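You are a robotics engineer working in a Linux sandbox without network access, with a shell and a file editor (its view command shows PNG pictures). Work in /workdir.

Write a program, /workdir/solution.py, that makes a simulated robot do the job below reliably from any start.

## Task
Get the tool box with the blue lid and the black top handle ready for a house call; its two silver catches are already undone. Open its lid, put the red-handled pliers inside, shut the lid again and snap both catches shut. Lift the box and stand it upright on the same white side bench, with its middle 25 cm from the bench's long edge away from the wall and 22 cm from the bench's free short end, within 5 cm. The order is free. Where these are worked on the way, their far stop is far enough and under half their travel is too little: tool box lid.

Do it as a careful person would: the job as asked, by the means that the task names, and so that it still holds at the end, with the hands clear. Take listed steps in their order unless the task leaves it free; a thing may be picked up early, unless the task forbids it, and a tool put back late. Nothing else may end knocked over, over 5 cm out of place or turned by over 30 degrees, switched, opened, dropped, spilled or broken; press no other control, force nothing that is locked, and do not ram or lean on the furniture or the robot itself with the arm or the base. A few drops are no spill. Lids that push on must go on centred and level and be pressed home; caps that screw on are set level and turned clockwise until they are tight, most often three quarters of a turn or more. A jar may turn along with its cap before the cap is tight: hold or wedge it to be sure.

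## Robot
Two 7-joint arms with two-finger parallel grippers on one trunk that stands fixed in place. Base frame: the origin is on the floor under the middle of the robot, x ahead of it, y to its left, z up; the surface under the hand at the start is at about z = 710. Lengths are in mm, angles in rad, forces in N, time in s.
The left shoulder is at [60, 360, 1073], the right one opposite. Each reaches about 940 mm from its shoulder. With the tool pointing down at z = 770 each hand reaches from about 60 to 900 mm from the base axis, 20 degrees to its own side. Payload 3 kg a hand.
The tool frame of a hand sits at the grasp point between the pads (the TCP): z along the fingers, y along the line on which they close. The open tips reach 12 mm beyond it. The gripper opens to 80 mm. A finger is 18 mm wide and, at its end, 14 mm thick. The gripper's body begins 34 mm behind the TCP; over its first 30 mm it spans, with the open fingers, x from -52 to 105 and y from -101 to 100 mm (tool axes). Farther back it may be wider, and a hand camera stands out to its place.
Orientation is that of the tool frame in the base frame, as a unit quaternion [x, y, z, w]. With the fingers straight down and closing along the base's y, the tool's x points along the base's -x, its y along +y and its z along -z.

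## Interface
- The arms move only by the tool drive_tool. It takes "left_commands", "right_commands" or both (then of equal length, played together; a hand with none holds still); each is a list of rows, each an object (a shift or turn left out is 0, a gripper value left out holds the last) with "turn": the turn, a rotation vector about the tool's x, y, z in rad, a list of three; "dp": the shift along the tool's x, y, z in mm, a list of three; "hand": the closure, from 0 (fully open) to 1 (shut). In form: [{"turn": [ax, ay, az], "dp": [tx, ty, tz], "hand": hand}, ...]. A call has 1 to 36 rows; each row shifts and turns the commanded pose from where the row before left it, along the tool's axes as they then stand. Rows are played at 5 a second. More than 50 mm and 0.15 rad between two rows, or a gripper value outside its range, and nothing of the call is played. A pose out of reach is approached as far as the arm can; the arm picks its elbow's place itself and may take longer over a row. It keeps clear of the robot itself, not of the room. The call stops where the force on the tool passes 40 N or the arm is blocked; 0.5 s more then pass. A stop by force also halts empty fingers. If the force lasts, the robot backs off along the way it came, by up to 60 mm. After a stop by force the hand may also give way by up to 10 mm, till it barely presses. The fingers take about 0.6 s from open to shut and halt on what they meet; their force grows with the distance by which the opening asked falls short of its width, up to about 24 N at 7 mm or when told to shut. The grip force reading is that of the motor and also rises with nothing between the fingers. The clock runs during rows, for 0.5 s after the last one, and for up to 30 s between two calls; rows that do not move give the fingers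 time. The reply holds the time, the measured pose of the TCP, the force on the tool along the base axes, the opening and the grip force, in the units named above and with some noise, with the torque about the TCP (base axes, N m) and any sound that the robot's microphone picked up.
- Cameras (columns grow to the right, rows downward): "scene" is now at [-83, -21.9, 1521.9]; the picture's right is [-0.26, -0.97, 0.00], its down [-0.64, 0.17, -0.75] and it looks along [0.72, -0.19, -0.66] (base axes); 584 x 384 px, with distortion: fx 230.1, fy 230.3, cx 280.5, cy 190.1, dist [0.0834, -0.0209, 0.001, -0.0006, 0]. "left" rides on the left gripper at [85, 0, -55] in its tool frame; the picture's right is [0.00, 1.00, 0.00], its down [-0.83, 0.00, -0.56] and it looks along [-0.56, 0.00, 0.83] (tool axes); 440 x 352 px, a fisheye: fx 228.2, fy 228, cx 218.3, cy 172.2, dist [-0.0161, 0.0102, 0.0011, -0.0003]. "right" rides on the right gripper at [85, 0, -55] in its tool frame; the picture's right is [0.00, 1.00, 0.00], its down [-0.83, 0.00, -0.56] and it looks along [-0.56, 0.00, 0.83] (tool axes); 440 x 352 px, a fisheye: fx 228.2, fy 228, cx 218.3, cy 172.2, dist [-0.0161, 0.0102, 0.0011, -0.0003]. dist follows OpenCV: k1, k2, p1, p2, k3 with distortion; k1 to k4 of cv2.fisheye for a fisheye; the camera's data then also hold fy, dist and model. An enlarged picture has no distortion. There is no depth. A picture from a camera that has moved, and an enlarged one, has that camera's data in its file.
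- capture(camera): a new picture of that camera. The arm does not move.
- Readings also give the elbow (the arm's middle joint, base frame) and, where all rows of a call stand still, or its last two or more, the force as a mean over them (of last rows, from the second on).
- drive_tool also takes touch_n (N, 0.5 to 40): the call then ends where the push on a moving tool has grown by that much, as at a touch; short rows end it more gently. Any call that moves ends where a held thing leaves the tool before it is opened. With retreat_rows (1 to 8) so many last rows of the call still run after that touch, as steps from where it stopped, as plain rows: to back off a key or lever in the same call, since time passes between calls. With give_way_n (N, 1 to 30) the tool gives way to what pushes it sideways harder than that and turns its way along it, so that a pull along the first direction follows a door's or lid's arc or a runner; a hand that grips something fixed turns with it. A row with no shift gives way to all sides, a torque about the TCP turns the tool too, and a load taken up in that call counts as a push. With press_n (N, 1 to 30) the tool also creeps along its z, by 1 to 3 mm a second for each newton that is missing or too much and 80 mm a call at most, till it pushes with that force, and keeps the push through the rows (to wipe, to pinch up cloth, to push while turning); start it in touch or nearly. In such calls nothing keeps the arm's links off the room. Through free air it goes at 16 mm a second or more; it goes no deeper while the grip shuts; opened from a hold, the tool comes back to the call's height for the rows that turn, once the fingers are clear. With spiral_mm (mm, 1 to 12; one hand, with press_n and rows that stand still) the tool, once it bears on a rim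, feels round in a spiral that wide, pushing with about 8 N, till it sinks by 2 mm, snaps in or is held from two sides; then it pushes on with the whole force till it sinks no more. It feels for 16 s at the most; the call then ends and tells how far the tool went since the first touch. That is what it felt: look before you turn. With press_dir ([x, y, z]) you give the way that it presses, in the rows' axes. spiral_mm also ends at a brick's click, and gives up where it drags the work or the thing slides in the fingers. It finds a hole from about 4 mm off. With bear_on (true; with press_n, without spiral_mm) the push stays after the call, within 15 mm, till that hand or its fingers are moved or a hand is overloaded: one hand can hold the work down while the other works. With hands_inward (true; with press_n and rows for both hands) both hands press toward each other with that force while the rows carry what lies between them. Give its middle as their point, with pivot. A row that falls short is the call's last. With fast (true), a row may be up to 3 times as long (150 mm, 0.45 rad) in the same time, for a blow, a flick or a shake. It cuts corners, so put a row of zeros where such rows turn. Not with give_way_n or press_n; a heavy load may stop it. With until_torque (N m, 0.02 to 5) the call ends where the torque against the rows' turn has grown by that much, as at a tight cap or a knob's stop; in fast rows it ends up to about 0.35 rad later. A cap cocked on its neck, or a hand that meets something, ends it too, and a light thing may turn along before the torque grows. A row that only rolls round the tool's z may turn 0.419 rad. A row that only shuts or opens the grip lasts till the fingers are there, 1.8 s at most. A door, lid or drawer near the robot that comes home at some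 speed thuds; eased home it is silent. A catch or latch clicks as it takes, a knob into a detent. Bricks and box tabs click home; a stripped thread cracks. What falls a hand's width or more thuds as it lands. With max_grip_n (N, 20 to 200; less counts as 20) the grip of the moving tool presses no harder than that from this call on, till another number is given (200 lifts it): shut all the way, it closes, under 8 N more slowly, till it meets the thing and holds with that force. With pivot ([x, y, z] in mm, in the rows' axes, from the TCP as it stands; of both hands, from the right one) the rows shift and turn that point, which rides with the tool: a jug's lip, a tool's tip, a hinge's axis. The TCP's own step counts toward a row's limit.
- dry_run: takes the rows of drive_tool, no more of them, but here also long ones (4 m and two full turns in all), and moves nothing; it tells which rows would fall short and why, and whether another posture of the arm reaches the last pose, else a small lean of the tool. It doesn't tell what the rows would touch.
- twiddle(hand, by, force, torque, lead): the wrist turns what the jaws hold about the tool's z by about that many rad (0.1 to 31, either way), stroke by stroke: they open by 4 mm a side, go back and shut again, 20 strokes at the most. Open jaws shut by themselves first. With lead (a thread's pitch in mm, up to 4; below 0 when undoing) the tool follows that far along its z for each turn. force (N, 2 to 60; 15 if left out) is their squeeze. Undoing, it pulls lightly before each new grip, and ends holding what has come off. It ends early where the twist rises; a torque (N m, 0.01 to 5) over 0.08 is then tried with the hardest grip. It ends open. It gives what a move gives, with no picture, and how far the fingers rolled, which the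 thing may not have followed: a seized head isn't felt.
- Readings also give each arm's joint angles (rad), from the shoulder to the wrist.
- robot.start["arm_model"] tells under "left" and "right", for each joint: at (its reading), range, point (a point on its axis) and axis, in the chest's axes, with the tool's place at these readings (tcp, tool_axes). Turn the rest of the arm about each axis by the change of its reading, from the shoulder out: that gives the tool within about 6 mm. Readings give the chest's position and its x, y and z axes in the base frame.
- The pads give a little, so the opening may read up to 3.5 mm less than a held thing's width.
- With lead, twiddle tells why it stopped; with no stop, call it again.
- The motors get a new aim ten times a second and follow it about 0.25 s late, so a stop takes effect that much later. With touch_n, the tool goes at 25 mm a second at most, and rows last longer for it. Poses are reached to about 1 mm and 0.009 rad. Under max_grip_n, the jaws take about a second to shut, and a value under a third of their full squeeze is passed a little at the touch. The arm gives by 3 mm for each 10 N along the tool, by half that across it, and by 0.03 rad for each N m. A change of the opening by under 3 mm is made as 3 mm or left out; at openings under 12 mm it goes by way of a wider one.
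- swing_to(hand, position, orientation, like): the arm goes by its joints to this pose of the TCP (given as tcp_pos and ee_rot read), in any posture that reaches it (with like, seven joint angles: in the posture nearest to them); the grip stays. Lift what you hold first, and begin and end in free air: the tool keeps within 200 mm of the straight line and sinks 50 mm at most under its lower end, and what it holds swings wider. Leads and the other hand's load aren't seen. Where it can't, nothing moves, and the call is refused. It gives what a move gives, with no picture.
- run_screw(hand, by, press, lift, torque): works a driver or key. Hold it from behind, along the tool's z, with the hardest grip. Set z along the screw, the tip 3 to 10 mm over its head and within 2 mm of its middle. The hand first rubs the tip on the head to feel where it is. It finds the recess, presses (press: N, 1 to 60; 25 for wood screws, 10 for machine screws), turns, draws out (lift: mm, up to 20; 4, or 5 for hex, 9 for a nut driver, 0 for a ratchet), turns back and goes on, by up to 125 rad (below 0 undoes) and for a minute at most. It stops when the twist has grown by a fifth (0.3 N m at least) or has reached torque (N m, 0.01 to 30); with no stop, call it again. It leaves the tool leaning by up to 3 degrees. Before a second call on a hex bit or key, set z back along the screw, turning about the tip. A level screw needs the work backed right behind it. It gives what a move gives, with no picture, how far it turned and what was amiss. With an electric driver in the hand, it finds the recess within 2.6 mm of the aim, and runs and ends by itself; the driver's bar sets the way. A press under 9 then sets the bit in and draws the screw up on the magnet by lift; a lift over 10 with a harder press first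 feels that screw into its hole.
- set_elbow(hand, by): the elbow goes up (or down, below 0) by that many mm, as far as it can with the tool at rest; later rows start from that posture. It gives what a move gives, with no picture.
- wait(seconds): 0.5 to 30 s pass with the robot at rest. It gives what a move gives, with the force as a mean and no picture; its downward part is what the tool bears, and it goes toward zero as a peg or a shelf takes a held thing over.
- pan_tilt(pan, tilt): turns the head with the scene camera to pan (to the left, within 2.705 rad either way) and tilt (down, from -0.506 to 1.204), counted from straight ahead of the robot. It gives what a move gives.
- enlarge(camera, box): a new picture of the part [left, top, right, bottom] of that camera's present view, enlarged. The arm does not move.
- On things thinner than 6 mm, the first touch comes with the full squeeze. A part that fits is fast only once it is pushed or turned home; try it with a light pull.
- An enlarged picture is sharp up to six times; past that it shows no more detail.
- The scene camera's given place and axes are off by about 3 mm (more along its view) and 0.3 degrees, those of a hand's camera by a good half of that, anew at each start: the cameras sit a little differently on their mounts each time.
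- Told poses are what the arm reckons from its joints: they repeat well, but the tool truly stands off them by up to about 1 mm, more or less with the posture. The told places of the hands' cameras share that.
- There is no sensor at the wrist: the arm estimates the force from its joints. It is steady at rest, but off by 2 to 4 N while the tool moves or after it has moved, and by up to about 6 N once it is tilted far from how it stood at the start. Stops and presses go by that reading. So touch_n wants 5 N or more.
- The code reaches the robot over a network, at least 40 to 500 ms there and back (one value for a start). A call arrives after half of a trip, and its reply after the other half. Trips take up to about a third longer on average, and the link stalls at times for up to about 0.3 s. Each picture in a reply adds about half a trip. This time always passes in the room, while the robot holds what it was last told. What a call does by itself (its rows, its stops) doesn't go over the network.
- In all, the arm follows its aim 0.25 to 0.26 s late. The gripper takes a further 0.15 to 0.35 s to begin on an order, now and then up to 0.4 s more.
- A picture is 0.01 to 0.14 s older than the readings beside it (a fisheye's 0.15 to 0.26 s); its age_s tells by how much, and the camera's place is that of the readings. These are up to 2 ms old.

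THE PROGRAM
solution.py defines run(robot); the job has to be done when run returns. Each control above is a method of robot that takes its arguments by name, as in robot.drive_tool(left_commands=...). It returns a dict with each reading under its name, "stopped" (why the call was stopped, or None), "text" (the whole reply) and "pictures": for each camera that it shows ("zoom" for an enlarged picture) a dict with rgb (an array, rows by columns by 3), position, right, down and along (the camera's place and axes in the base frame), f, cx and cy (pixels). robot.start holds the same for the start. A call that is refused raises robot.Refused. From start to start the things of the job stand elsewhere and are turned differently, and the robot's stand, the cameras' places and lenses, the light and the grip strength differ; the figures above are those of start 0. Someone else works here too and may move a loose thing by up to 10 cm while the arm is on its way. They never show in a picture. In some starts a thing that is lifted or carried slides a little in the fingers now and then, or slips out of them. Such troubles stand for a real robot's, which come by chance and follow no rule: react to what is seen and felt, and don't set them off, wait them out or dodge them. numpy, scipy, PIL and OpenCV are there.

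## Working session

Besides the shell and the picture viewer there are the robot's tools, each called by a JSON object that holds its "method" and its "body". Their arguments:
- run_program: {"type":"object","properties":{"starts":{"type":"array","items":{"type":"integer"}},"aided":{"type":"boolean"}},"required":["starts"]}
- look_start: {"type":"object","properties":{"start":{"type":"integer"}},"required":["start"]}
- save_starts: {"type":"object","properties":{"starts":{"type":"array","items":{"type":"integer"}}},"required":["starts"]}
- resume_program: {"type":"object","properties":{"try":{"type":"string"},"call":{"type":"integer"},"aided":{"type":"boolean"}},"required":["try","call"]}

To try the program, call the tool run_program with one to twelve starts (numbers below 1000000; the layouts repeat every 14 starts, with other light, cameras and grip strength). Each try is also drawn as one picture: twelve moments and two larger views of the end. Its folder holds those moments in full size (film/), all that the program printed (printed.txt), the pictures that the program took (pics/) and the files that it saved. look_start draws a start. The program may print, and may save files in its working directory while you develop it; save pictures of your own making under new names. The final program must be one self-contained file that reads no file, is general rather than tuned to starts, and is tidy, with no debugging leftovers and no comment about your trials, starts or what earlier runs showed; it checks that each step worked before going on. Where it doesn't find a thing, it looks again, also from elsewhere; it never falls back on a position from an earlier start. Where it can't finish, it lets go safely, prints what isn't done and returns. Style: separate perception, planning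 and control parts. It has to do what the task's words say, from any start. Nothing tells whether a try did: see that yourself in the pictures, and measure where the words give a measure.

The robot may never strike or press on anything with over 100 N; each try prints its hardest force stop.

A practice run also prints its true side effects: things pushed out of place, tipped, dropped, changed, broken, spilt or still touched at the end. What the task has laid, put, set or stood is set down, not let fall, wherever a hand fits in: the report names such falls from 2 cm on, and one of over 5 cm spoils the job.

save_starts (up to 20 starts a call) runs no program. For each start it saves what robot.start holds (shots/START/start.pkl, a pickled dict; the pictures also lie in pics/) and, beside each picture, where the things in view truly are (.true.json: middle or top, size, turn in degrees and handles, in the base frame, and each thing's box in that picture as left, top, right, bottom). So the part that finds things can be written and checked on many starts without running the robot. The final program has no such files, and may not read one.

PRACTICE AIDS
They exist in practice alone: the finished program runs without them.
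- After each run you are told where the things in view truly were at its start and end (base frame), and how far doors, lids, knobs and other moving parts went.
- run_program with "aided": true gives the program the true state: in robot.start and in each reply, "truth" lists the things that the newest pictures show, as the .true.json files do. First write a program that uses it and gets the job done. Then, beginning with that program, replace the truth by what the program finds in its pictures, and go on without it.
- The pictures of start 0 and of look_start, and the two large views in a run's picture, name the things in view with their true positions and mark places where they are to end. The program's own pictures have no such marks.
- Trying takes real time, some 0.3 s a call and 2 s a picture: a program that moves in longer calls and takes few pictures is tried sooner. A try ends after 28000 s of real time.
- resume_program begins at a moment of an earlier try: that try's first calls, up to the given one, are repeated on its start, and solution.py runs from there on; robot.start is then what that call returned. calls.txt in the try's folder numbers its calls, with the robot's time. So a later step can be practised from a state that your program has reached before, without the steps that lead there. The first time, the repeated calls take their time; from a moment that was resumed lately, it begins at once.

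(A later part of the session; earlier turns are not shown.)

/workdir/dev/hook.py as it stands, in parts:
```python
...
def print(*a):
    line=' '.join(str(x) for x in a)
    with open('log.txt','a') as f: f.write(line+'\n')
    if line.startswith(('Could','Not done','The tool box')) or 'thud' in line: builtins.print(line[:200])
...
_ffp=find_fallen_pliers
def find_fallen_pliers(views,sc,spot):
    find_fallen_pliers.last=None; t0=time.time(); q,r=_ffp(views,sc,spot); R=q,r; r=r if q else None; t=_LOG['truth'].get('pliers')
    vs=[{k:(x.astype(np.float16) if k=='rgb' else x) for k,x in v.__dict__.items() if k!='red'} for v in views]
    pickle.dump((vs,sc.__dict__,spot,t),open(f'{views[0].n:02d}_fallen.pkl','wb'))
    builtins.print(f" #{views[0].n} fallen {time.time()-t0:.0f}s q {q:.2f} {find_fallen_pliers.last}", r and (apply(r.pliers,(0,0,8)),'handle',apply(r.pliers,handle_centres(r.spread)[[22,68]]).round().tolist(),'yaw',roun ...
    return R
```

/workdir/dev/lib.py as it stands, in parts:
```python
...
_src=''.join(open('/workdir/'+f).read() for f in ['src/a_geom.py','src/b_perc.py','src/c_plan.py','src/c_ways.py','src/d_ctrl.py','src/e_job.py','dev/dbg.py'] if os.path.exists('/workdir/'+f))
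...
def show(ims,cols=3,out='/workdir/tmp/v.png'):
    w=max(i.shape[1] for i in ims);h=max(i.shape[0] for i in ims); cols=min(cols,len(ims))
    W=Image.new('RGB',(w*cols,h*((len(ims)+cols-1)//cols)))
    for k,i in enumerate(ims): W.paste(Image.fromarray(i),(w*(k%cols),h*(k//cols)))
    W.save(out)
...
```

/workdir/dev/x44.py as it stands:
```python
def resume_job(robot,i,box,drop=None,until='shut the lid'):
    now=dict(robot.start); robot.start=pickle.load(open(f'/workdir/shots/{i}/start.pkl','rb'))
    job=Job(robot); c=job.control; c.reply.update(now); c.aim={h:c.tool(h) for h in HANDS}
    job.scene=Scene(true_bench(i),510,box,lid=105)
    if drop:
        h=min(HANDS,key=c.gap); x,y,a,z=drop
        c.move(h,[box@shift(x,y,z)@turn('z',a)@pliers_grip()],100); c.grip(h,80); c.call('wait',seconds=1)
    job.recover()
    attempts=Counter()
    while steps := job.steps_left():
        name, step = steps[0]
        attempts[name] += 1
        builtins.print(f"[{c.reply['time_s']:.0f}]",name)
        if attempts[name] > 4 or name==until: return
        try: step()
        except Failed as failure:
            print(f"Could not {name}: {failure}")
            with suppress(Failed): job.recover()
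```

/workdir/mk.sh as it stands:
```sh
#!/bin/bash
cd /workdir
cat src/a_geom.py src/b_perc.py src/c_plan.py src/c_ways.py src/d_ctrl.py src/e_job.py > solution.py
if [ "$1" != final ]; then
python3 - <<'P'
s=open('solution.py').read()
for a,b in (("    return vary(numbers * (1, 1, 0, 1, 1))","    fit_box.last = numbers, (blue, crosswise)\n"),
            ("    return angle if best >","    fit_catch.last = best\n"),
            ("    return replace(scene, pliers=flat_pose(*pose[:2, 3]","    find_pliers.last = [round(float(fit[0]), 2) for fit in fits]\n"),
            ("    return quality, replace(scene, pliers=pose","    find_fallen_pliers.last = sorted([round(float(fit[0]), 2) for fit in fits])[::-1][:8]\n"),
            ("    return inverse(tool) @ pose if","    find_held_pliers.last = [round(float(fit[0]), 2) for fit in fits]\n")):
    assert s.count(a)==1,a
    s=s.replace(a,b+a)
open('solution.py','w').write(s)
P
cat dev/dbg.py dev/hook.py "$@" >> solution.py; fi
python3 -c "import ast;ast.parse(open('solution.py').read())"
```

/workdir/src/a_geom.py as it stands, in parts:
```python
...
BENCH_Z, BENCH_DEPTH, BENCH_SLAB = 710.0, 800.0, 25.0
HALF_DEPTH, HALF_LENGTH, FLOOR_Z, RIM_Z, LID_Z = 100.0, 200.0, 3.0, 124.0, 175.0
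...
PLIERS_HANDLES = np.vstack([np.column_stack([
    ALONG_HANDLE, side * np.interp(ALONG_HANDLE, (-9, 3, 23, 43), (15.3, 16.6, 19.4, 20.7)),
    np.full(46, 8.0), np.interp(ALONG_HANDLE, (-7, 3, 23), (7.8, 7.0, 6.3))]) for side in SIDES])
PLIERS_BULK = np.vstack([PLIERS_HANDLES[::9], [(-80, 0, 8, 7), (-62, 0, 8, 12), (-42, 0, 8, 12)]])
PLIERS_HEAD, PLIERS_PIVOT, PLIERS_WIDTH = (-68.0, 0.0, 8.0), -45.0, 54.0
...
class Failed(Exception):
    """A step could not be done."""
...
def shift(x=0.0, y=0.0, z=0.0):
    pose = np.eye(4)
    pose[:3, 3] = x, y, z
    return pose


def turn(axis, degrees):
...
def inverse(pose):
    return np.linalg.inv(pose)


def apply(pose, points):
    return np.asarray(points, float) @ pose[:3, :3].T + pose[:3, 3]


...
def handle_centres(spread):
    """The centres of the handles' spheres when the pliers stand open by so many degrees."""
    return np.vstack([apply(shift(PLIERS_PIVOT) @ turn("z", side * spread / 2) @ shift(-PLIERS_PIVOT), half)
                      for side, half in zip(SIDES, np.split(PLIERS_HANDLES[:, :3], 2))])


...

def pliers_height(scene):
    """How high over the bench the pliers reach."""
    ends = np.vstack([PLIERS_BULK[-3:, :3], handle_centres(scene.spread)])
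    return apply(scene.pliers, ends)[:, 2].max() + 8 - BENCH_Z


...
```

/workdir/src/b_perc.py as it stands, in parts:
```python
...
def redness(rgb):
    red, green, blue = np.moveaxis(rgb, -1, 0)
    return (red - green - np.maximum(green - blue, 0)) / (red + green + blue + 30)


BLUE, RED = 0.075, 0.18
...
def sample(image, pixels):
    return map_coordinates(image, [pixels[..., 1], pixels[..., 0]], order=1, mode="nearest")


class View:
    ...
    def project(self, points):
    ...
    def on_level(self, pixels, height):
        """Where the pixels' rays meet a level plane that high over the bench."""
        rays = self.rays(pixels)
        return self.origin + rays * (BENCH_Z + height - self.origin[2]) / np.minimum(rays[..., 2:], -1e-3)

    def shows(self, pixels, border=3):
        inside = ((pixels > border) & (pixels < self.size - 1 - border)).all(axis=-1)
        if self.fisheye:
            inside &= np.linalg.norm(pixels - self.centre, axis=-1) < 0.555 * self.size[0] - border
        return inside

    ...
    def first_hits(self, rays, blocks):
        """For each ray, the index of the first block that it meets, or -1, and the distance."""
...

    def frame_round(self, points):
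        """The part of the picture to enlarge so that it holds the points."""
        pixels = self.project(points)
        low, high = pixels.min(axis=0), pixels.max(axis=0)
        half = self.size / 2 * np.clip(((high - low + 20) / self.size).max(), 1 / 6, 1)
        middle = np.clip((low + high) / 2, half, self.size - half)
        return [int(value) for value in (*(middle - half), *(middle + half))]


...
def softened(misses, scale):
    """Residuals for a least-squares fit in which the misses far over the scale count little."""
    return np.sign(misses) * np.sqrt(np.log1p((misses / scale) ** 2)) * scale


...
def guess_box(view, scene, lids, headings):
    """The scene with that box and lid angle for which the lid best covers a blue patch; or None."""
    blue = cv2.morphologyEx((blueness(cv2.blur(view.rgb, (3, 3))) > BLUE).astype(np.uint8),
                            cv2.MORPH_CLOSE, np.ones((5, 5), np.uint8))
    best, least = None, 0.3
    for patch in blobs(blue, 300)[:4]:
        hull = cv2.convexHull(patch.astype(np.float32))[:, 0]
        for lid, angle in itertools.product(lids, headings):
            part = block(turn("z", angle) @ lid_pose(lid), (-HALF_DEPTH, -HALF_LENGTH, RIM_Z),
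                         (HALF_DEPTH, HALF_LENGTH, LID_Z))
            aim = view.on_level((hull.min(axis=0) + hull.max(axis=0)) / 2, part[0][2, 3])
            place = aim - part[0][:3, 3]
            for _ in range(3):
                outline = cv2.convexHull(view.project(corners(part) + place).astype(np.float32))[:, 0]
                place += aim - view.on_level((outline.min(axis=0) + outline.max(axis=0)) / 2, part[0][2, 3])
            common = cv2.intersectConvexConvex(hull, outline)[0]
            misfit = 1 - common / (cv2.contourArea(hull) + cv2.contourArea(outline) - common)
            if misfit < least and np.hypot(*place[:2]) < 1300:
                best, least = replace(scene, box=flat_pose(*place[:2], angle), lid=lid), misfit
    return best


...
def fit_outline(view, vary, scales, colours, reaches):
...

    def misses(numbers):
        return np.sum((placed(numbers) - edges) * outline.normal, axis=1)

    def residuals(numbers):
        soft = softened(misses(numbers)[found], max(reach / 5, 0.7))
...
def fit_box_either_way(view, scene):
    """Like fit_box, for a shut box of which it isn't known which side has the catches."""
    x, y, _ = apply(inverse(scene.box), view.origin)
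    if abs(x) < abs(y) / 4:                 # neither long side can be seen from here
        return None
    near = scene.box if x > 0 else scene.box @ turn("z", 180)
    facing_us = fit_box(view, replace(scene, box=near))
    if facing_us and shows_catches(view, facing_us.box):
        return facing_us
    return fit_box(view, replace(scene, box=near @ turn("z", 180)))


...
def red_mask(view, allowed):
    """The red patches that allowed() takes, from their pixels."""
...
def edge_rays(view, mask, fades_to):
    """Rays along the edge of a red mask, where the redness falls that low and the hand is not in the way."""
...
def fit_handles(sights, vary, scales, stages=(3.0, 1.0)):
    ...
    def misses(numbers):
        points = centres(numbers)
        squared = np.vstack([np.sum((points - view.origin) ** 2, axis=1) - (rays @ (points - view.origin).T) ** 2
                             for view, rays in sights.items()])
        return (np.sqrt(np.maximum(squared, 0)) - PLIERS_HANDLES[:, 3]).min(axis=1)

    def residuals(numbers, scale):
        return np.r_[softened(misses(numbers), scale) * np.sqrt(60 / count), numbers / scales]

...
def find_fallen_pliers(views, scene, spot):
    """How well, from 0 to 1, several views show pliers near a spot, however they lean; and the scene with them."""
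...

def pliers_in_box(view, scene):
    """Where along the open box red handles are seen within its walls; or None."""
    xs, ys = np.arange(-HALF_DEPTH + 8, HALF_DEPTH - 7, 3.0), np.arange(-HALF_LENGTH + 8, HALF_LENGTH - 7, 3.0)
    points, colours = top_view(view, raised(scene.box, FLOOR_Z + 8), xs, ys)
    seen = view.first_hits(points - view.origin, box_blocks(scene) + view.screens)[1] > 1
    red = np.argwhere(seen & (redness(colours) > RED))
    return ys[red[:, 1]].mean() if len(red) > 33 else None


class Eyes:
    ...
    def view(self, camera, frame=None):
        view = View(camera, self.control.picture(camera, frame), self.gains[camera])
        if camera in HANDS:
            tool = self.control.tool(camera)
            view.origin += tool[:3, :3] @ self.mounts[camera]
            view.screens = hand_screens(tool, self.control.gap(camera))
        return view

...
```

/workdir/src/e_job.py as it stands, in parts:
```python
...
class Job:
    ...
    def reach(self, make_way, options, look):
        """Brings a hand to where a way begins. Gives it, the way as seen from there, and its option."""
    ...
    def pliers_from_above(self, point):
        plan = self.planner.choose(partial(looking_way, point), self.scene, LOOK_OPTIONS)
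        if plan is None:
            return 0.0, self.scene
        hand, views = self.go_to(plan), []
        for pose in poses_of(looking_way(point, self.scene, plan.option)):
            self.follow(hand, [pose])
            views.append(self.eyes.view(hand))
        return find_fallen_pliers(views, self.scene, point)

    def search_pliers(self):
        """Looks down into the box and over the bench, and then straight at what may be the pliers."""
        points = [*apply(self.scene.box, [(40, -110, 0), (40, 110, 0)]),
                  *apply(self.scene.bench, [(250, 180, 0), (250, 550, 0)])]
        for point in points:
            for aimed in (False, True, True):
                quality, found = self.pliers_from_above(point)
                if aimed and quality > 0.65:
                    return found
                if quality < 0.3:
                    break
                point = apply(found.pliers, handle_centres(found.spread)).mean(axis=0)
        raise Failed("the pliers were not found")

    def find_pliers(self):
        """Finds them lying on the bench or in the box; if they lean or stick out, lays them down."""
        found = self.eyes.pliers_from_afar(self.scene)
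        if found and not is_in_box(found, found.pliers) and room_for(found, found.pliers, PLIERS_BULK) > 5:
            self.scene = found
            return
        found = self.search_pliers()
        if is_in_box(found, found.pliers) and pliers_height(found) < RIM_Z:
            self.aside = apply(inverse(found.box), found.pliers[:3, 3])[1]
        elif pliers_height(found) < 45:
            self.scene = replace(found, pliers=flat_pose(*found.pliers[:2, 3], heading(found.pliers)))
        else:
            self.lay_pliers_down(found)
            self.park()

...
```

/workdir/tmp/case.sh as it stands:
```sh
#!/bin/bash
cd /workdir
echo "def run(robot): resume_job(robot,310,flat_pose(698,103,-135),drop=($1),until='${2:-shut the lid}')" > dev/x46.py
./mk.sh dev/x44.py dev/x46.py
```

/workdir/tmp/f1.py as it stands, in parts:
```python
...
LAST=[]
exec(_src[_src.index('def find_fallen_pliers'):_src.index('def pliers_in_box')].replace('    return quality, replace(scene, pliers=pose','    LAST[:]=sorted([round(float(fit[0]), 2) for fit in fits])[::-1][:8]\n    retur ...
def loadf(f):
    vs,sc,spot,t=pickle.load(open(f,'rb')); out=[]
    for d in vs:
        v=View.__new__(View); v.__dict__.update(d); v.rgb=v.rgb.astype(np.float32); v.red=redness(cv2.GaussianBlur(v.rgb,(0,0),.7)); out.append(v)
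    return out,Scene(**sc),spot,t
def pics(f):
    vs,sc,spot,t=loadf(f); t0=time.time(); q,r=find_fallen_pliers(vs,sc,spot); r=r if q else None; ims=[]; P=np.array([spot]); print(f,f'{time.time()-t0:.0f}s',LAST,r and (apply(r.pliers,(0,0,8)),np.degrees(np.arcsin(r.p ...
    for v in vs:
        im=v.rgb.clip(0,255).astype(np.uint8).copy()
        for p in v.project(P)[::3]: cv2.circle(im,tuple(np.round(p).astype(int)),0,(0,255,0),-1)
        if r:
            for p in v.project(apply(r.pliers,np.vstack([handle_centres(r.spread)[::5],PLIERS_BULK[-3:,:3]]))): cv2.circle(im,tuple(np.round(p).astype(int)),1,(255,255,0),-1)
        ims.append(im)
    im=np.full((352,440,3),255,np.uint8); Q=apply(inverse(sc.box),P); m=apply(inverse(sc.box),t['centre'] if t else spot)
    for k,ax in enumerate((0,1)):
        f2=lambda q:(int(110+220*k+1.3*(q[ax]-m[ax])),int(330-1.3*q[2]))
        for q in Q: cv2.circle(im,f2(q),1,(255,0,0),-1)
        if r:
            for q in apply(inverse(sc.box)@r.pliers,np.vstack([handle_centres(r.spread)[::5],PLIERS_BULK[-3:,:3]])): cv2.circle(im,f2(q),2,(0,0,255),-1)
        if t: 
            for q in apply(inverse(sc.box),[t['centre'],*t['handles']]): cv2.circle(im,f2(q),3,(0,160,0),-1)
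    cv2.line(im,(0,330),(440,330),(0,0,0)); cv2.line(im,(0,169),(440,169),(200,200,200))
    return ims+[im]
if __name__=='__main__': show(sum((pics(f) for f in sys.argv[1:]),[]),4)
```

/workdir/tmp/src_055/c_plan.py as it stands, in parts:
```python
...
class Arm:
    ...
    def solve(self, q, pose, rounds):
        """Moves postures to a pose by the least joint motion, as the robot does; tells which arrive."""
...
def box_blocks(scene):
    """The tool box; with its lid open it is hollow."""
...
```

View /workdir/tmp/v.png

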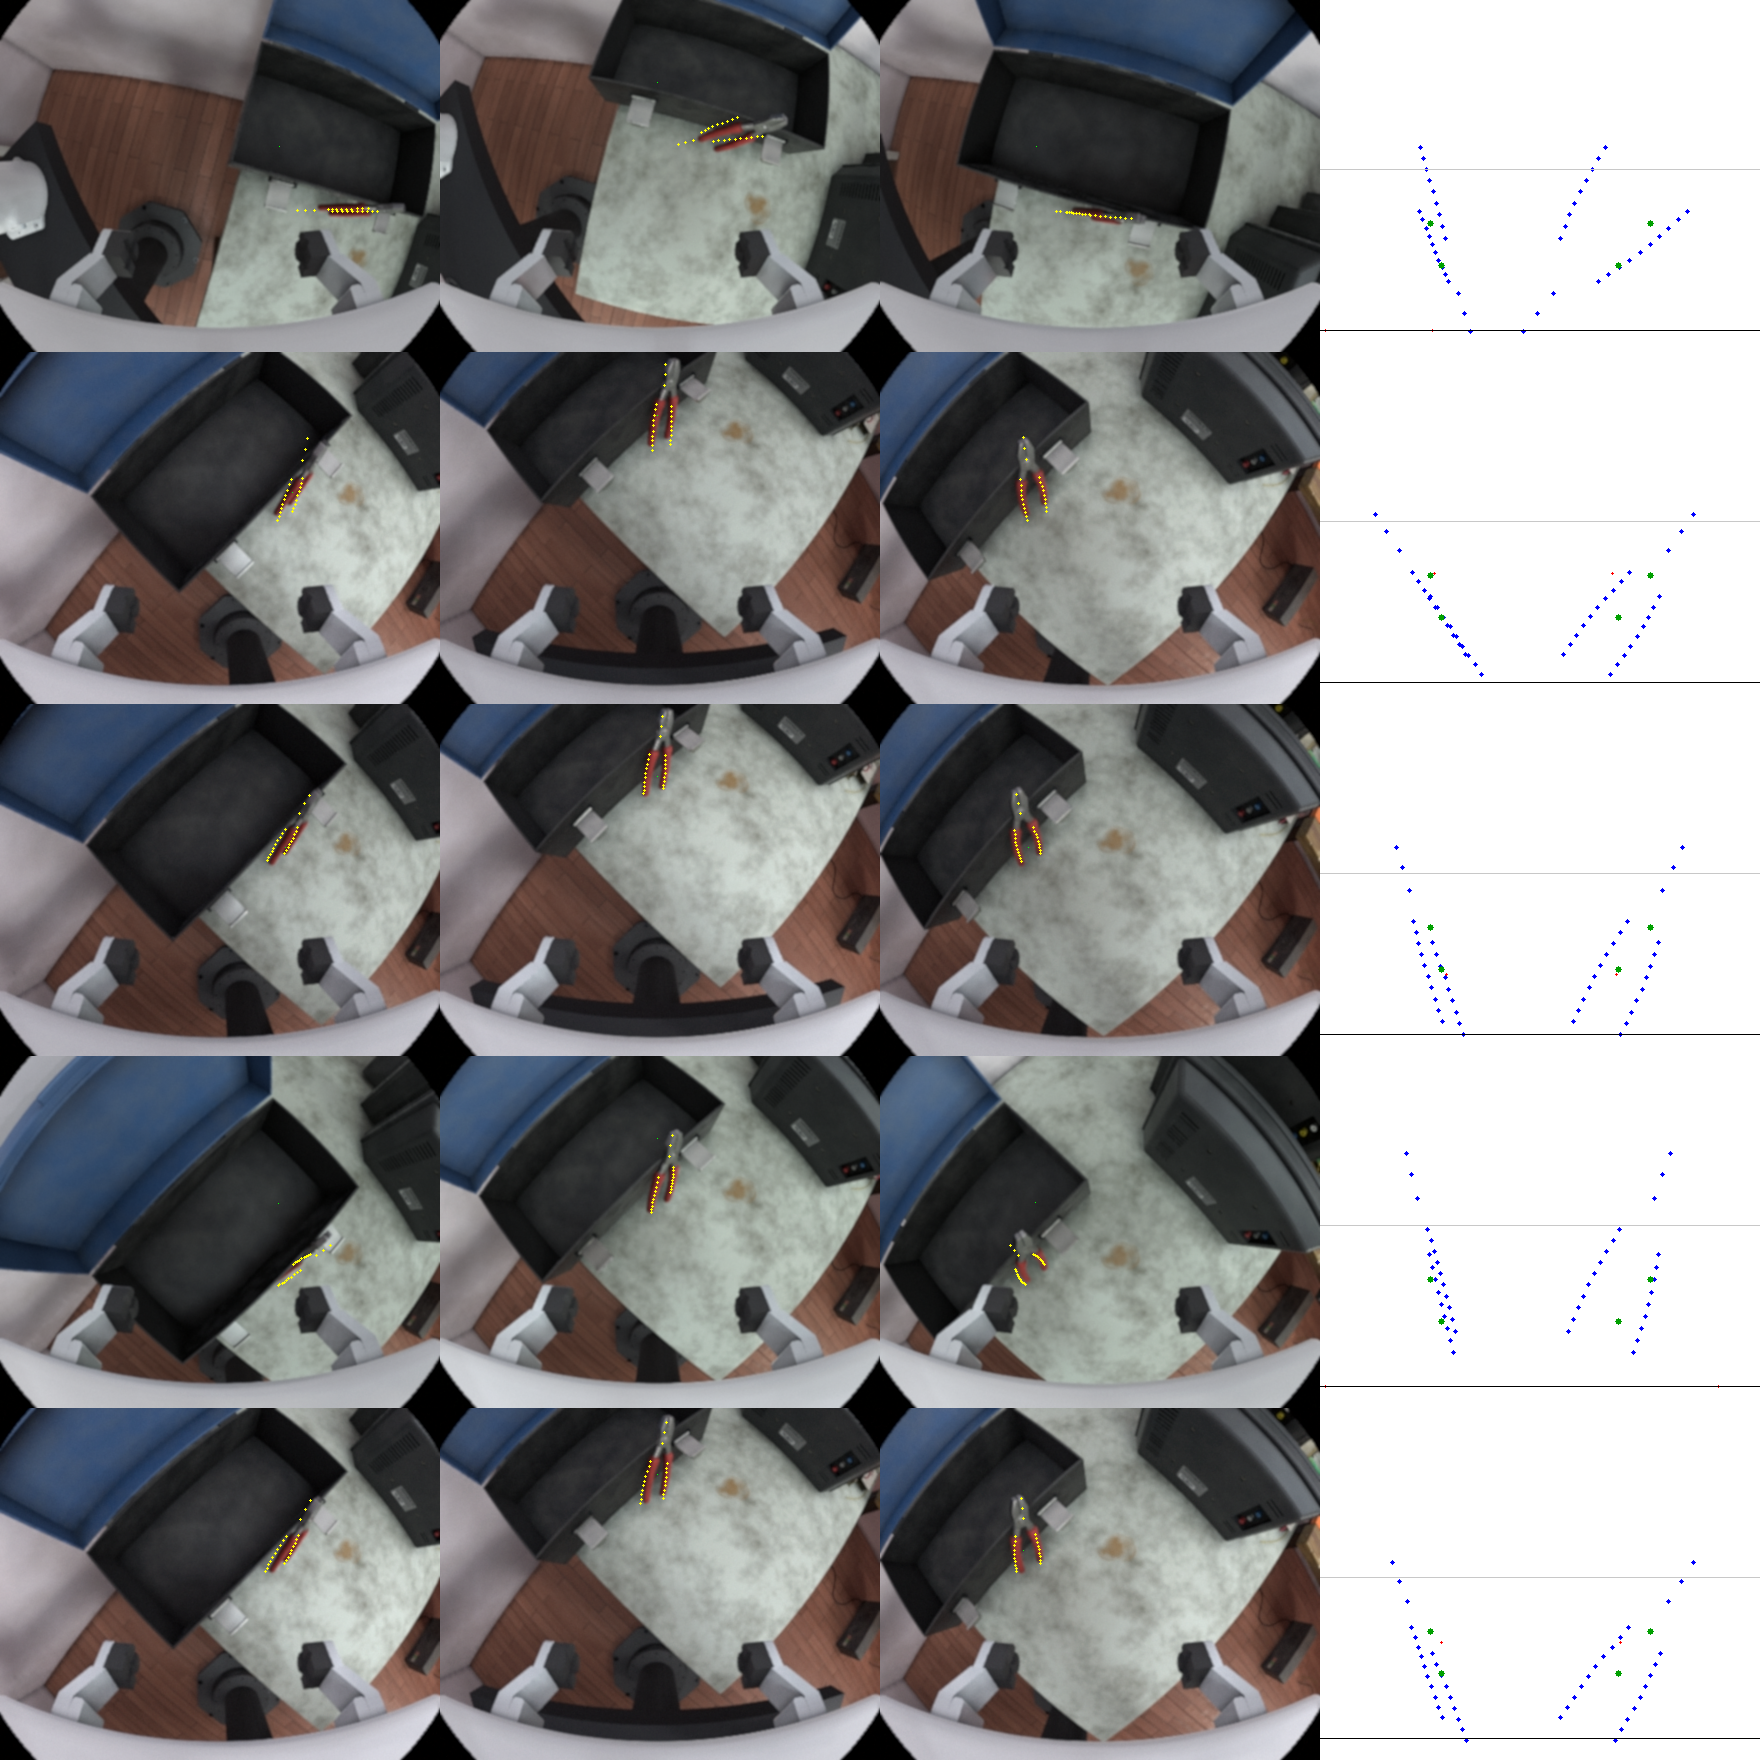

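```bash
cd /workdir; cat dev/lib.py | head -40; cat > tmp/f2.py <<'E'
exec(open('/workdir/tmp/f1.py').read().split("if __name__")[0])
f=sys.argv[1]
vs,sc,spot,t=loadf(f); q,r=find_fallen_pliers(vs,sc,spot)
ims=[]
for v in vs:
    m=red_mask(v,lambda p:True); 
    P=v.project(apply(r.pliers,handle_centres(r.spread))); c=P.mean(0).astype(int); x0,y0=max(c[0]-40,0),max(c[1]-40,0)
    im=cv2.resize(v.rgb[y0:y0+80,x0:x0+80].clip(0,255).astype(np.uint8),None,fx=7,fy=7,interpolation=cv2.INTER_CUBIC)
    rays=edge_rays(v,m,RED)
    g=lambda p:tuple(np.round((p-(x0,y0)+.5)*7).astype(int))
    for p in v.project(v.origin+rays*300): cv2.circle(im,g(p),1,(0,255,0),-1)
    for p,c3,rad in zip(P[::3],apply(r.pliers,handle_centres(r.spread))[::3],PLIERS_HANDLES[::3,3]): cv2.circle(im,g(p),int(7*rad*228/np.linalg.norm(c3-v.origin)),(255,255,0),1)
    ims.append(im)
show(ims,3)
E
python3 tmp/f2.py runs/063_start310/19_fallen.pkl
```

```text
import json,pickle,sys,os,glob
_src=''.join(open('/workdir/'+f).read() for f in ['src/a_geom.py','src/b_perc.py','src/c_plan.py','src/c_ways.py','src/d_ctrl.py','src/e_job.py','dev/dbg.py'] if os.path.exists('/workdir/'+f))
exec(_src)
def start(i): return pickle.load(open(f'/workdir/shots/{i}/start.pkl','rb'))
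def truths(i): return {k['name']:k for k in json.load(open(f'/workdir/shots/{i}/pics/000_scene.true.json'))['things']}
def true_scene(i):
    t=truths(i); return Scene(true_bench(i),504,true_box(t),pliers=true_pliers(t))
from PIL import Image
def err(a,b):
    if b is None: return '       none        '
    r=inverse(a)@b; return f"{r[0,3]:6.1f}{r[1,3]:6.1f}{heading(r):7.1f}"
def overlay(v,sc,colours=("blue","dark"),k=3,reach=4):
    im=cv2.resize(v.rgb.clip(0,255).astype(np.uint8),None,fx=k,fy=k,interpolation=cv2.INTER_CUBIC)
    o=outline_samples(v,sc,colours); px=v.project(part_points(box_parts(sc),o.part,o.place))
    e,f=find_edges(v,px,o,reach)
    for p,q,ff in zip(px,e,f):
        cv2.circle(im,tuple(np.round((p+.5)*k-.5).astype(int)),1,(255,255,0) if ff else (255,0,0),-1)
        if ff: cv2.circle(im,tuple(np.round((q+.5)*k-.5).astype(int)),1,(0,255,0),-1)
    return im
def show(ims,cols=3,out='/workdir/tmp/v.png'):
    w=max(i.shape[1] for i in ims);h=max(i.shape[0] for i in ims); cols=min(cols,len(ims))
    W=Image.new('RGB',(w*cols,h*((len(ims)+cols-1)//cols)))
    for k,i in enumerate(ims): W.paste(Image.fromarray(i),(w*(k%cols),h*(k//cols)))
    W.save(out)
def why(P,hand,way):
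    arm=P.arms[hand]; q=P.postures_at(hand,way[0][0]); other=P.parked[other_hand(hand)]
    if not len(q): return 'no posture'
    for k,((a,_),(b,sc)) in enumerate(zip(way[:1]+way,way)):
        for pose in densify([a,b],35,.15)[1:]:
            m,arr=arm.solve(q,pose,4); good=arr&(np.abs(m-q).max(1)<.5)
            M=np.column_stack([arm.slack(m),*P.gaps(hand,m,sc,other)]); ok=good&(M>(0.06,12,2)).all(1)
            if not ok.any():
                j=np.argmax(good*1000+np.min(M/(0.06,12,2),axis=1))
                c,r=arm.spheres(m[j]); g=gap_to_blocks(c,box_blocks(sc))-r; w=gap_to_blocks(c,room_blocks(sc))-r
                return f'seg {k}/{len(way)} arrived {good[j]} M {M[j].round(2).tolist()} box sph {g.argmin()}:{g.min():.0f} room sph {w[0,1:].argmin()+1}:{w[0,1:].min():.0f} q {m[j]} at {apply(inverse(sc.box),pose[:3,3])}'
            q=m[ok]
    return 'ok'

def load(f):
    d,args,t=pickle.load(open(f,'rb')); v=View.__new__(View); v.__dict__.update(d); v.rgb=v.rgb.astype(np.float32); v.red=redness(cv2.GaussianBlur(v.rgb,(0,0),.7))
```

View /workdir/tmp/v.png

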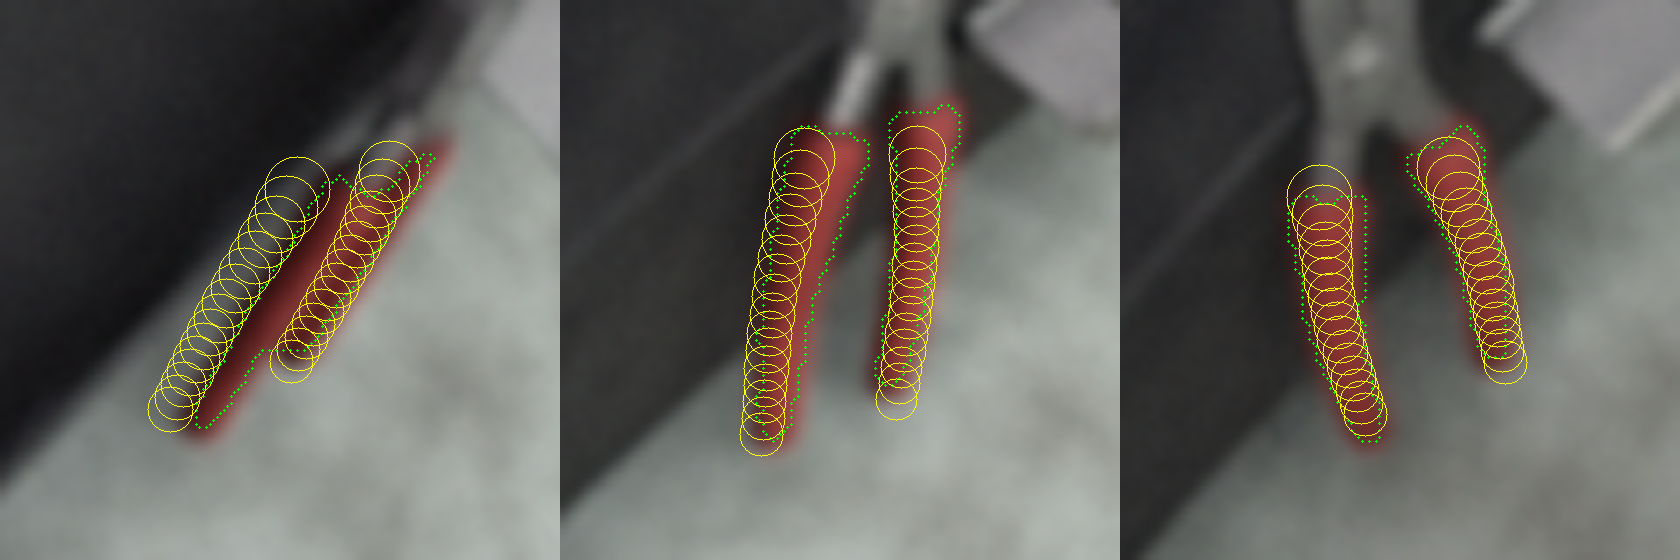

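```bash
cd /workdir; diff <(sed -n '/^def fit_handles/,/^def red_spots/p' tmp/src_055/b_perc.py) <(sed -n '/^def fit_handles/,/^def red_spots/p' src/b_perc.py); diff tmp/src_055/b_perc.py src/b_perc.py | grep -v "^---" | head -120 | tail -75; ls runs/*/*fallen.pkl | wc -l;  ls runs/*/*fallen.pkl | cut -d/ -f2 | uniq -c
```

```text
1c1
< def fit_handles(view, rays, vary, scales):
---
> def fit_handles(sights, vary, scales, stages=(3.0, 1.0)):
4c4
<     Gives how well they fit, from 0 to 1, the pose and the spread.
---
>     Takes the rays by their views. Gives how well they fit, from 0 to 1, the pose and the spread.
11,12c11,13
<         sights = centres(numbers) - view.origin
<         squared = np.sum(sights ** 2, axis=1) - (rays @ sights.T) ** 2
---
>         points = centres(numbers)
>         squared = np.vstack([np.sum((points - view.origin) ** 2, axis=1) - (rays @ (points - view.origin).T) ** 2
>                              for view, rays in sights.items()])
16c17
<         return np.r_[softened(misses(numbers), scale) * np.sqrt(60 / len(rays)), numbers / scales]
---
>         return np.r_[softened(misses(numbers), scale) * np.sqrt(60 / count), numbers / scales]
18,19c19,25
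<     numbers = np.zeros(len(scales))
<     if len(rays) < 30:
---
>     def covered(view, points):
>         pixels = view.project(points)
>         seen = view.shows(pixels) & (view.first_hits(points - view.origin, view.screens)[1] > 1)
>         return np.sum(sample(view.red, pixels[seen]) > RED / 3) / max(seen.sum(), 15)
> 
>     numbers, count = np.zeros(len(scales)), sum(map(len, sights.values()))
>     if count < 30:
21c27
<     for scale in (3.0, 1.0):
---
>     for scale in stages:
23,26c29,30
<     pixels = view.project(centres(numbers))
<     seen = view.shows(pixels) & (view.first_hits(centres(numbers) - view.origin, view.screens)[1] > 1)
<     covered = np.sum(sample(view.red, pixels[seen]) > RED / 3) / max(seen.sum(), 15)
<     return covered * np.mean(1 / (1 + (misses(numbers) / 2) ** 2)), *vary(numbers)
---
>     cover = max(covered(view, centres(numbers)) for view in sights)
>     return cover * np.mean(1 / (1 + (misses(numbers) / 2) ** 2)), *vary(numbers)
391c391
< def fit_handles(view, rays, vary, scales):
> def fit_handles(sights, vary, scales, stages=(3.0, 1.0)):
394c394
<     Gives how well they fit, from 0 to 1, the pose and the spread.
>     Takes the rays by their views. Gives how well they fit, from 0 to 1, the pose and the spread.
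401,402c401,403
<         sights = centres(numbers) - view.origin
<         squared = np.sum(sights ** 2, axis=1) - (rays @ sights.T) ** 2
>         points = centres(numbers)
>         squared = np.vstack([np.sum((points - view.origin) ** 2, axis=1) - (rays @ (points - view.origin).T) ** 2
>                              for view, rays in sights.items()])
406c407
<         return np.r_[softened(misses(numbers), scale) * np.sqrt(60 / len(rays)), numbers / scales]
>         return np.r_[softened(misses(numbers), scale) * np.sqrt(60 / count), numbers / scales]
408,409c409,415
<     numbers = np.zeros(len(scales))
<     if len(rays) < 30:
>     def covered(view, points):
>         pixels = view.project(points)
>         seen = view.shows(pixels) & (view.first_hits(points - view.origin, view.screens)[1] > 1)
>         return np.sum(sample(view.red, pixels[seen]) > RED / 3) / max(seen.sum(), 15)
> 
>     numbers, count = np.zeros(len(scales)), sum(map(len, sights.values()))
>     if count < 30:
411c417
<     for scale in (3.0, 1.0):
>     for scale in stages:
413,416c419,420
<     pixels = view.project(centres(numbers))
<     seen = view.shows(pixels) & (view.first_hits(centres(numbers) - view.origin, view.screens)[1] > 1)
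<     covered = np.sum(sample(view.red, pixels[seen]) > RED / 3) / max(seen.sum(), 15)
<     return covered * np.mean(1 / (1 + (misses(numbers) / 2) ** 2)), *vary(numbers)
>     cover = max(covered(view, centres(numbers)) for view in sights)
>     return cover * np.mean(1 / (1 + (misses(numbers) / 2) ** 2)), *vary(numbers)
454c458
<     fits = [fit_handles(view, edge_rays(view, mask, RED), partial(vary, pose, spread), np.array([30, 30, 1, 20, 10]))
>     fits = [fit_handles({view: edge_rays(view, mask, RED)}, partial(vary, pose, spread), np.array([30, 30, 1, 20, 10]))
467c471
<     fits = [fit_handles(view, rays, partial(vary, sag), np.array([10, 2, 2, 15, 3])) for sag in (0, -20, -40)]
>     fits = [fit_handles({view: rays}, partial(vary, sag), np.array([10, 2, 2, 15, 3])) for sag in (0, -20, -40)]
469a474,499
> 
> 
> def find_fallen_pliers(views, scene, spot):
>     """How well, from 0 to 1, several views show pliers near a spot, however they lean; and the scene with them."""
>     def lies_near(view, patch):
>         place = view.on_level(patch.mean(axis=0), RIM_Z / 2)
>         x, y, _ = apply(inverse(scene.bench), place)
>         return np.linalg.norm((place - spot)[:2]) < 300 and min(x, y) > -20 and x < scene.free_length
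> 
>     def vary(start, numbers):
>         x, y, z, roll, tilt, angle, spread = numbers
>         pose = start @ shift(x, y, z) @ turn("z", angle) @ turn("y", tilt) @ turn("x", roll)
>         return pose @ shift(-36, 0, -8), abs(15 + spread)
> 
>     sights = {view: edge_rays(view, red_mask(view, partial(lies_near, view)), RED)[::2] for view in views}
>     sights = {view: rays for view, rays in sights.items() if len(rays) > 15}
>     if len(sights) < 2:
>         return 0.0, scene
>     across = [np.eye(3) - np.outer(*[rays.mean(axis=0)] * 2) for rays in sights.values()]
>     middle = np.linalg.solve(sum(across), sum(plane @ view.origin for plane, view in zip(across, sights)))
>     starts = [shift(*middle) @ turn("z", angle) @ turn("y", tilt) @ turn("x", roll) for angle, (tilt, roll)
>               in itertools.product(range(0, 360, 45), ((0, 0), (-55, 0), (-55, 60), (-55, -60), (50, 0)))]
>     fits = [fit_handles(sights, partial(vary, start), np.array([60, 60, 60, 60, 60, 60, 12]), (12.0, 2.0))
>             for start in starts]
>     quality, pose, spread = max(fits, key=lambda fit: fit[0] * (apply(fit[1], PLIERS_HEAD)[2] > BENCH_Z - 10))
>     return quality, replace(scene, pliers=pose, spread=spread)
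61
     11 061_start300
      2 062_start300
     48 063_start310
```

```bash
cd /workdir; cp src/b_perc.py tmp/b_perc_multi.py; python3 - <<'P'
old=open('tmp/src_055/b_perc.py').read()
new='''def find_fallen_pliers(views, scene, spot):
    """How well, from 0 to 1, several views show pliers near a spot, however they lean; and the scene with them."""
    def lies_near(view, patch):
        place = view.on_level(patch.mean(axis=0), RIM_Z / 2)
        x, y, _ = apply(inverse(scene.bench), place)
        return np.linalg.norm((place - spot)[:2]) < 300 and min(x, y) > -20 and x < scene.free_length

    masks = [(view, red_mask(view, partial(lies_near, view))) for view in views]
    sights = [RedSight(view, mask) for view, mask in masks if mask.sum() > 40]
    if len(sights) < 2:
        return 0.0, scene
    across = [np.eye(3) - np.outer(*[sight.rays.mean(axis=0)] * 2) for sight in sights]
    middle = np.linalg.solve(sum(across), sum(plane @ sight.view.origin for plane, sight in zip(across, sights)))
    starts = [shift(*middle) @ turn("z", angle) @ turn("y", tilt) @ turn("x", roll) for angle, (tilt, roll)
              in itertools.product(range(0, 360, 45), ((0, 0), (-55, 0), (-55, 90), (55, 0), (55, 90)))]
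    return max((fit_red_areas(sights, scene, start) for start in starts), key=lambda fit: fit[0])


'''
helper='''class RedSight:
    """The red patches of one view, to be compared with handles."""

    def __init__(self, view, mask):
        pixels = np.argwhere(mask)[:, ::-1].astype(float)
        outside, inside = (cv2.distanceTransform(image, cv2.DIST_L2, 5) for image in (1 - mask, mask))
        self.view, self.rays = view, view.rays(pixels[::1 + len(pixels) // 120])
        self.off_red = (outside - inside) / view.focal[0]

    def misfits(self, centres, seen):
        """How far, in mm, the red reaches out of the handles, and their seen parts out of the red."""
        ranges = np.linalg.norm(centres - self.view.origin, axis=1)
        bare = sample(self.off_red, self.view.project(centres)) * ranges + PLIERS_HANDLES[:, 3] - 3
        return np.maximum(np.r_[passing(self.view, self.rays, centres), bare[seen]], 0)


def fit_red_areas(sights, scene, start):
    """How well, from 0 to 1, handles that start at a pose come to fill the red areas; and the scene with them."""
    def vary(numbers):
        x, y, z, roll, tilt, angle, spread = numbers
        pose = start @ shift(x, y, z) @ turn("z", angle) @ turn("y", tilt) @ turn("x", roll) @ shift(-36, 0, -8)
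        return replace(scene, pliers=pose, spread=12 + spread)

    def misfits(numbers):
        guess = vary(numbers)
        centres = apply(guess.pliers, handle_centres(guess.spread))
        return np.concatenate([sight.misfits(centres, shown) for sight, shown in zip(sights, seen)])

    def residuals(numbers, scale):
        return np.r_[softened(misfits(numbers), scale), softened(pliers_heights(vary(numbers))[0], 4) * 2,
                     numbers / (30, 30, 30, 30, 30, 30, 6)]

    numbers = np.zeros(7)
    for scale in (10.0, 2.0):
        guess = vary(numbers)
        centres = apply(guess.pliers, handle_centres(guess.spread))
        seen = [sight.view.sees(centres, box_blocks(scene)) for sight in sights]
        numbers = least_squares(residuals, numbers, x_scale=6, max_nfev=20, args=(scale,)).x
    return np.mean(1 / (1 + (misfits(numbers) / 2) ** 2)), vary(numbers)


'''
s=old.replace('def pliers_in_box',helper+new+'def pliers_in_box')
s=s.replace('''def fit_handles(view''','''def passing(view, rays, centres):
    """How far outside the handles each ray passes."""
    sights = centres - view.origin
    squared = np.sum(sights ** 2, axis=1) - (rays @ sights.T) ** 2
    return (np.sqrt(np.maximum(squared, 0)) - PLIERS_HANDLES[:, 3]).min(axis=1)


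def fit_handles(view''')
a=s.index('    def misses(numbers):\n        sights = centres(numbers)'); b=s.index('    def residuals(numbers, scale):\n        return np.r_[softened(misses(numbers), scale) * np.sqrt(60 / len(rays))')
s=s[:a]+'    def misses(numbers):\n        return passing(view, rays, centres(numbers))\n\n'+s[b:]
s=s.replace('''    pixels = view.project(centres(numbers))
    seen = view.shows(pixels) & (view.first_hits(centres(numbers) - view.origin, view.screens)[1] > 1)
    covered = np.sum(sample(view.red, pixels[seen]) > RED / 3) / max(seen.sum(), 15)
''','''    pixels = view.project(centres(numbers))[view.sees(centres(numbers))]
    covered = np.sum(sample(view.red, pixels) > RED / 3) / max(len(pixels), 15)
''')
s=s.replace('''    def frame_round(''','''    def sees(self, points, blocks=()):
        """Which points are in the picture and not behind the robot or the blocks."""
        depth = self.first_hits(points - self.origin, [*self.screens, *blocks])[1]
        return self.shows(self.project(points)) & (depth > 1)

    def frame_round(''')
s=s.replace('''    seen = view.first_hits(points - view.origin, box_blocks(scene) + view.screens)[1] > 1
    red = np.argwhere(seen & (redness(colours) > RED))''','''    red = np.argwhere(view.sees(points, box_blocks(scene)) & (redness(colours) > RED))''')
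open('src/b_perc.py','w').write(s)
p='src/a_geom.py'; s=open(p).read()
s=s.replace('''def pliers_height(scene):
    """How high over the bench the pliers reach."""
    ends = np.vstack([PLIERS_BULK[-3:, :3], handle_centres(scene.spread)])
    return apply(scene.pliers, ends)[:, 2].max() + 8 - BENCH_Z
''','''def pliers_heights(scene):
    """How low and how high over the bench the pliers reach."""
    heights = apply(scene.pliers, np.vstack([PLIERS_BULK[-3:, :3], handle_centres(scene.spread)]))[:, 2] - BENCH_Z
    return heights.min() - 7, heights.max() + 7
''')
open(p,'w').write(s)
p='src/e_job.py'; s=open(p).read()
s=s.replace('pliers_height(found)','pliers_heights(found)[1]')
open(p,'w').write(s)
p='dev/hook.py'; s=open(p).read()
s=s.replace('pliers_height(r)','pliers_heights(r)[1]').replace(' {find_fallen_pliers.last}"','"')
open(p,'w').write(s)
p='tmp/f1.py'; s=open(p).read().replace('pliers_height(r)','pliers_heights(r)[1]').split('\n')
s=[l for l in s if not l.startswith('exec(_src[')]
open(p,'w').write('\n'.join(s).replace("s',LAST,r","s {q:.2f}',r"))
p='mk.sh'; s=open(p).read().split('\n')
open(p,'w').write('\n'.join(l for l in s if 'find_fallen' not in l))
P
diff tmp/src_055/b_perc.py tmp/b_perc_multi.py | tail -30 | head -8; cat > tmp/f3.py <<'E'
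exec(open('/workdir/tmp/f1.py').read().split("if __name__")[0])
for f in sys.argv[1:]:
    vs,sc,spot,t=loadf(f); t0=time.time(); q,r=find_fallen_pliers(vs,sc,spot)
    if q: print(f[5:],f'{time.time()-t0:.0f}s q {q:.2f} aim {np.linalg.norm((spot-apply(r.pliers,(36,0,8)))[:2]):4.0f} head',apply(r.pliers,PLIERS_HEAD),'tail',apply(r.pliers,(80,0,8)),'spread',round(r.spread),'z',(710+np.array(pliers_heights(r))).round(),t and t['foot_top_z'])
    else: print(f,'none')
E
python3 tmp/f3.py $(ls runs/061*/*fallen* | sort -V) $(ls runs/062*/*fallen* | sort -V) $(ls runs/063_start310/*fallen* | sort -V | head -12)
```

```text
<     fits = [fit_handles(view, rays, partial(vary, sag), np.array([10, 2, 2, 15, 3])) for sag in (0, -20, -40)]
---
>     fits = [fit_handles({view: rays}, partial(vary, sag), np.array([10, 2, 2, 15, 3])) for sag in (0, -20, -40)]
469a474,499
> 
> 
> def find_fallen_pliers(views, scene, spot):
>     """How well, from 0 to 1, several views show pliers near a spot, however they lean; and the scene with them."""
061_start300/14_fallen.pkl 4s q 0.96 aim  225 head [631.  -87.6 727.8] tail [604.5 -21.6 857.6] spread 23 z [710. 869.] [711.0, 870.0]
061_start300/17_fallen.pkl 5s q 0.98 aim   14 head [633.9 -86.9 728.5] tail [600.8 -20.9 856.7] spread 26 z [711. 865.] [711.0, 870.0]
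061_start300/33_fallen.pkl 4s q 0.97 aim  216 head [631.8 -85.  727.8] tail [613.3 -14.8 856.8] spread 22 z [710. 871.] [712.0, 870.0]
061_start300/36_fallen.pkl 6s q 0.98 aim   28 head [633.9 -86.  728.4] tail [607.5 -14.7 855.4] spread 26 z [711. 866.] [712.0, 870.0]
061_start300/52_fallen.pkl 4s q 0.97 aim  218 head [631.5 -85.7 727.6] tail [611.7 -15.7 856.5] spread 23 z [710. 870.] [712.0, 870.0]
061_start300/55_fallen.pkl 6s q 0.99 aim   14 head [633.8 -85.5 728.1] tail [607.4 -14.3 855.2] spread 26 z [711. 866.] [712.0, 870.0]
061_start300/71_fallen.pkl 5s q 0.97 aim  224 head [627.9 -88.8 727.7] tail [605.8 -18.2 855.8] spread 23 z [710. 869.] [712.0, 871.0]
061_start300/74_fallen.pkl 6s q 0.97 aim   51 head [630.6 -86.2 728.4] tail [602.6 -18.7 857. ] spread 26 z [711. 867.] [712.0, 871.0]
061_start300/77_fallen.pkl 6s q 0.98 aim  129 head [631.3 -87.6 728.1] tail [601.2 -20.2 856.4] spread 25 z [711. 866.] [712.0, 871.0]
061_start300/80_fallen.pkl 5s q 0.99 aim  238 head [634.8  41.9 884.9] tail [622.7 -75.6 795.7] spread 15 z [762. 899.] [712.0, 871.0]
061_start300/83_fallen.pkl 6s q 0.97 aim   20 head [630.8 -87.3 728.6] tail [602.  -20.7 857.6] spread 27 z [711. 868.] [712.0, 871.0]
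062_start300/14_fallen.pkl 6s q 0.97 aim  226 head [633.3 -88.  728.3] tail [600.8 -21.3 856.3] spread 26 z [711. 865.] [711.0, 870.0]
062_start300/17_fallen.pkl 6s q 0.98 aim    2 head [633.2 -86.5 728.6] tail [601.1 -20.9 857.4] spread 25 z [711. 866.] [711.0, 870.0]
063_start310/13_fallen.pkl 6s q 0.94 aim  168 head [674.2 -12.  861.7] tail [620.5  -0.3 724.2] spread -3 z [711. 880.] [706.0, 878.0]
063_start310/16_fallen.pkl 6s q 0.98 aim    9 head [680.2 -19.3 858.2] tail [619.7  -1.5 724.3] spread -1 z [709. 876.] [706.0, 878.0]
063_start310/19_fallen.pkl 6s q 0.98 aim    6 head [680.7 -19.5 858.6] tail [620.6  -1.8 724.5] spread -1 z [710. 876.] [706.0, 878.0]
063_start310/22_fallen.pkl 5s q 0.99 aim  117 head [678.4 -19.2 859.6] tail [620.6   1.  724.8] spread 0 z [710. 877.] [706.0, 878.0]
063_start310/25_fallen.pkl 6s q 0.99 aim    1 head [680.9 -19.5 857.9] tail [619.7  -1.1 724.4] spread -1 z [710. 876.] [706.0, 878.0]
063_start310/28_fallen.pkl 6s q 0.98 aim    4 head [680.1 -19.7 858.5] tail [620.2  -0.6 724.5] spread -1 z [710. 876.] [706.0, 878.0]
063_start310/31_fallen.pkl 6s q 0.98 aim  221 head [681.2 -21.1 858.2] tail [619.5   0.5 725.5] spread 0 z [710. 876.] [706.0, 878.0]
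063_start310/34_fallen.pkl 6s q 0.99 aim    4 head [679.2 -18.4 858.8] tail [620.3  -1.3 724.2] spread -1 z [710. 877.] [706.0, 878.0]
063_start310/37_fallen.pkl 6s q 0.99 aim    6 head [679.6 -18.8 858.9] tail [620.4  -1.3 724.4] spread -1 z [710. 877.] [706.0, 878.0]
063_start310/40_fallen.pkl 4s q 0.93 aim  157 head [673.6 -15.2 862.3] tail [625.8  -1.2 722.9] spread 0 z [709. 881.] [706.0, 878.0]
063_start310/43_fallen.pkl 6s q 0.98 aim    5 head [682.4 -20.  857.4] tail [619.8  -1.5 724.6] spread -1 z [710. 875.] [706.0, 878.0]
063_start310/46_fallen.pkl 6s q 0.98 aim    5 head [681.5 -20.3 858.1] tail [619.5  -0.7 725.1] spread -1 z [710. 876.] [706.0, 878.0]
```

```bash
cd /workdir; python3 - <<'P'
p='src/b_perc.py'; s=open(p).read()
s=s.replace('''    """How well, from 0 to 1, several views show pliers near a spot, however they lean; and the scene with them."""''','''    """The scene with the pliers near a spot, however they lie or lean, from several views; or None."""''')
s=s.replace('''        return 0.0, scene
    across''','''        return None
    across''')
s=s.replace('''    return max((fit_red_areas(sights, scene, start) for start in starts), key=lambda fit: fit[0])
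''','''    quality, found = max((fit_red_areas(sights, scene, start) for start in starts), key=lambda fit: fit[0])
    return found if quality > 0.8 else None
''')
open(p,'w').write(s)
p='src/e_job.py'; s=open(p).read()
s=s.replace('''            return 0.0, self.scene
''','''            return None
''')
a=s.index('            for aimed in (False'); b=s.index('        raise Failed("the pliers were not found")')
s=s[:a]+'''            for _ in range(3):
                found = self.pliers_from_above(point)
                if not found:
                    break
                aimed_at, point = point, apply(found.pliers, handle_centres(found.spread)).mean(axis=0)
                if np.hypot(*(point - aimed_at)[:2]) < 70:
                    return found
'''+s[b:]
open(p,'w').write(s)
p='mk.sh'; s=open(p).read()
s=s.replace('''            ("    return inverse(tool) @ pose if"''','''            ("    return found if quality > 0.8","    find_fallen_pliers.last = round(float(quality), 2)\\n"),
            ("    return inverse(tool) @ pose if"''')
open(p,'w').write(s)
p='dev/hook.py'; s=open(p).read()
s=s.replace("q,r=_ffp(views,sc,spot); R=q,r; r=r if q else None;","R=r=_ffp(views,sc,spot); q=find_fallen_pliers.last or 0;")
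open(p,'w').write(s)
for p in ('tmp/f1.py','tmp/f2.py','tmp/f3.py'):
    s=open(p).read().replace("q,r=find_fallen_pliers(vs,sc,spot)","r=find_fallen_pliers(vs,sc,spot); q=float(bool(r))")
    open(p,'w').write(s)
P
sed -i "s/if attempts\[name\] > 4/if attempts[name] > 3/" dev/x44.py; tmp/case.sh "110,0,0,150"
```

```text
(no output)
```

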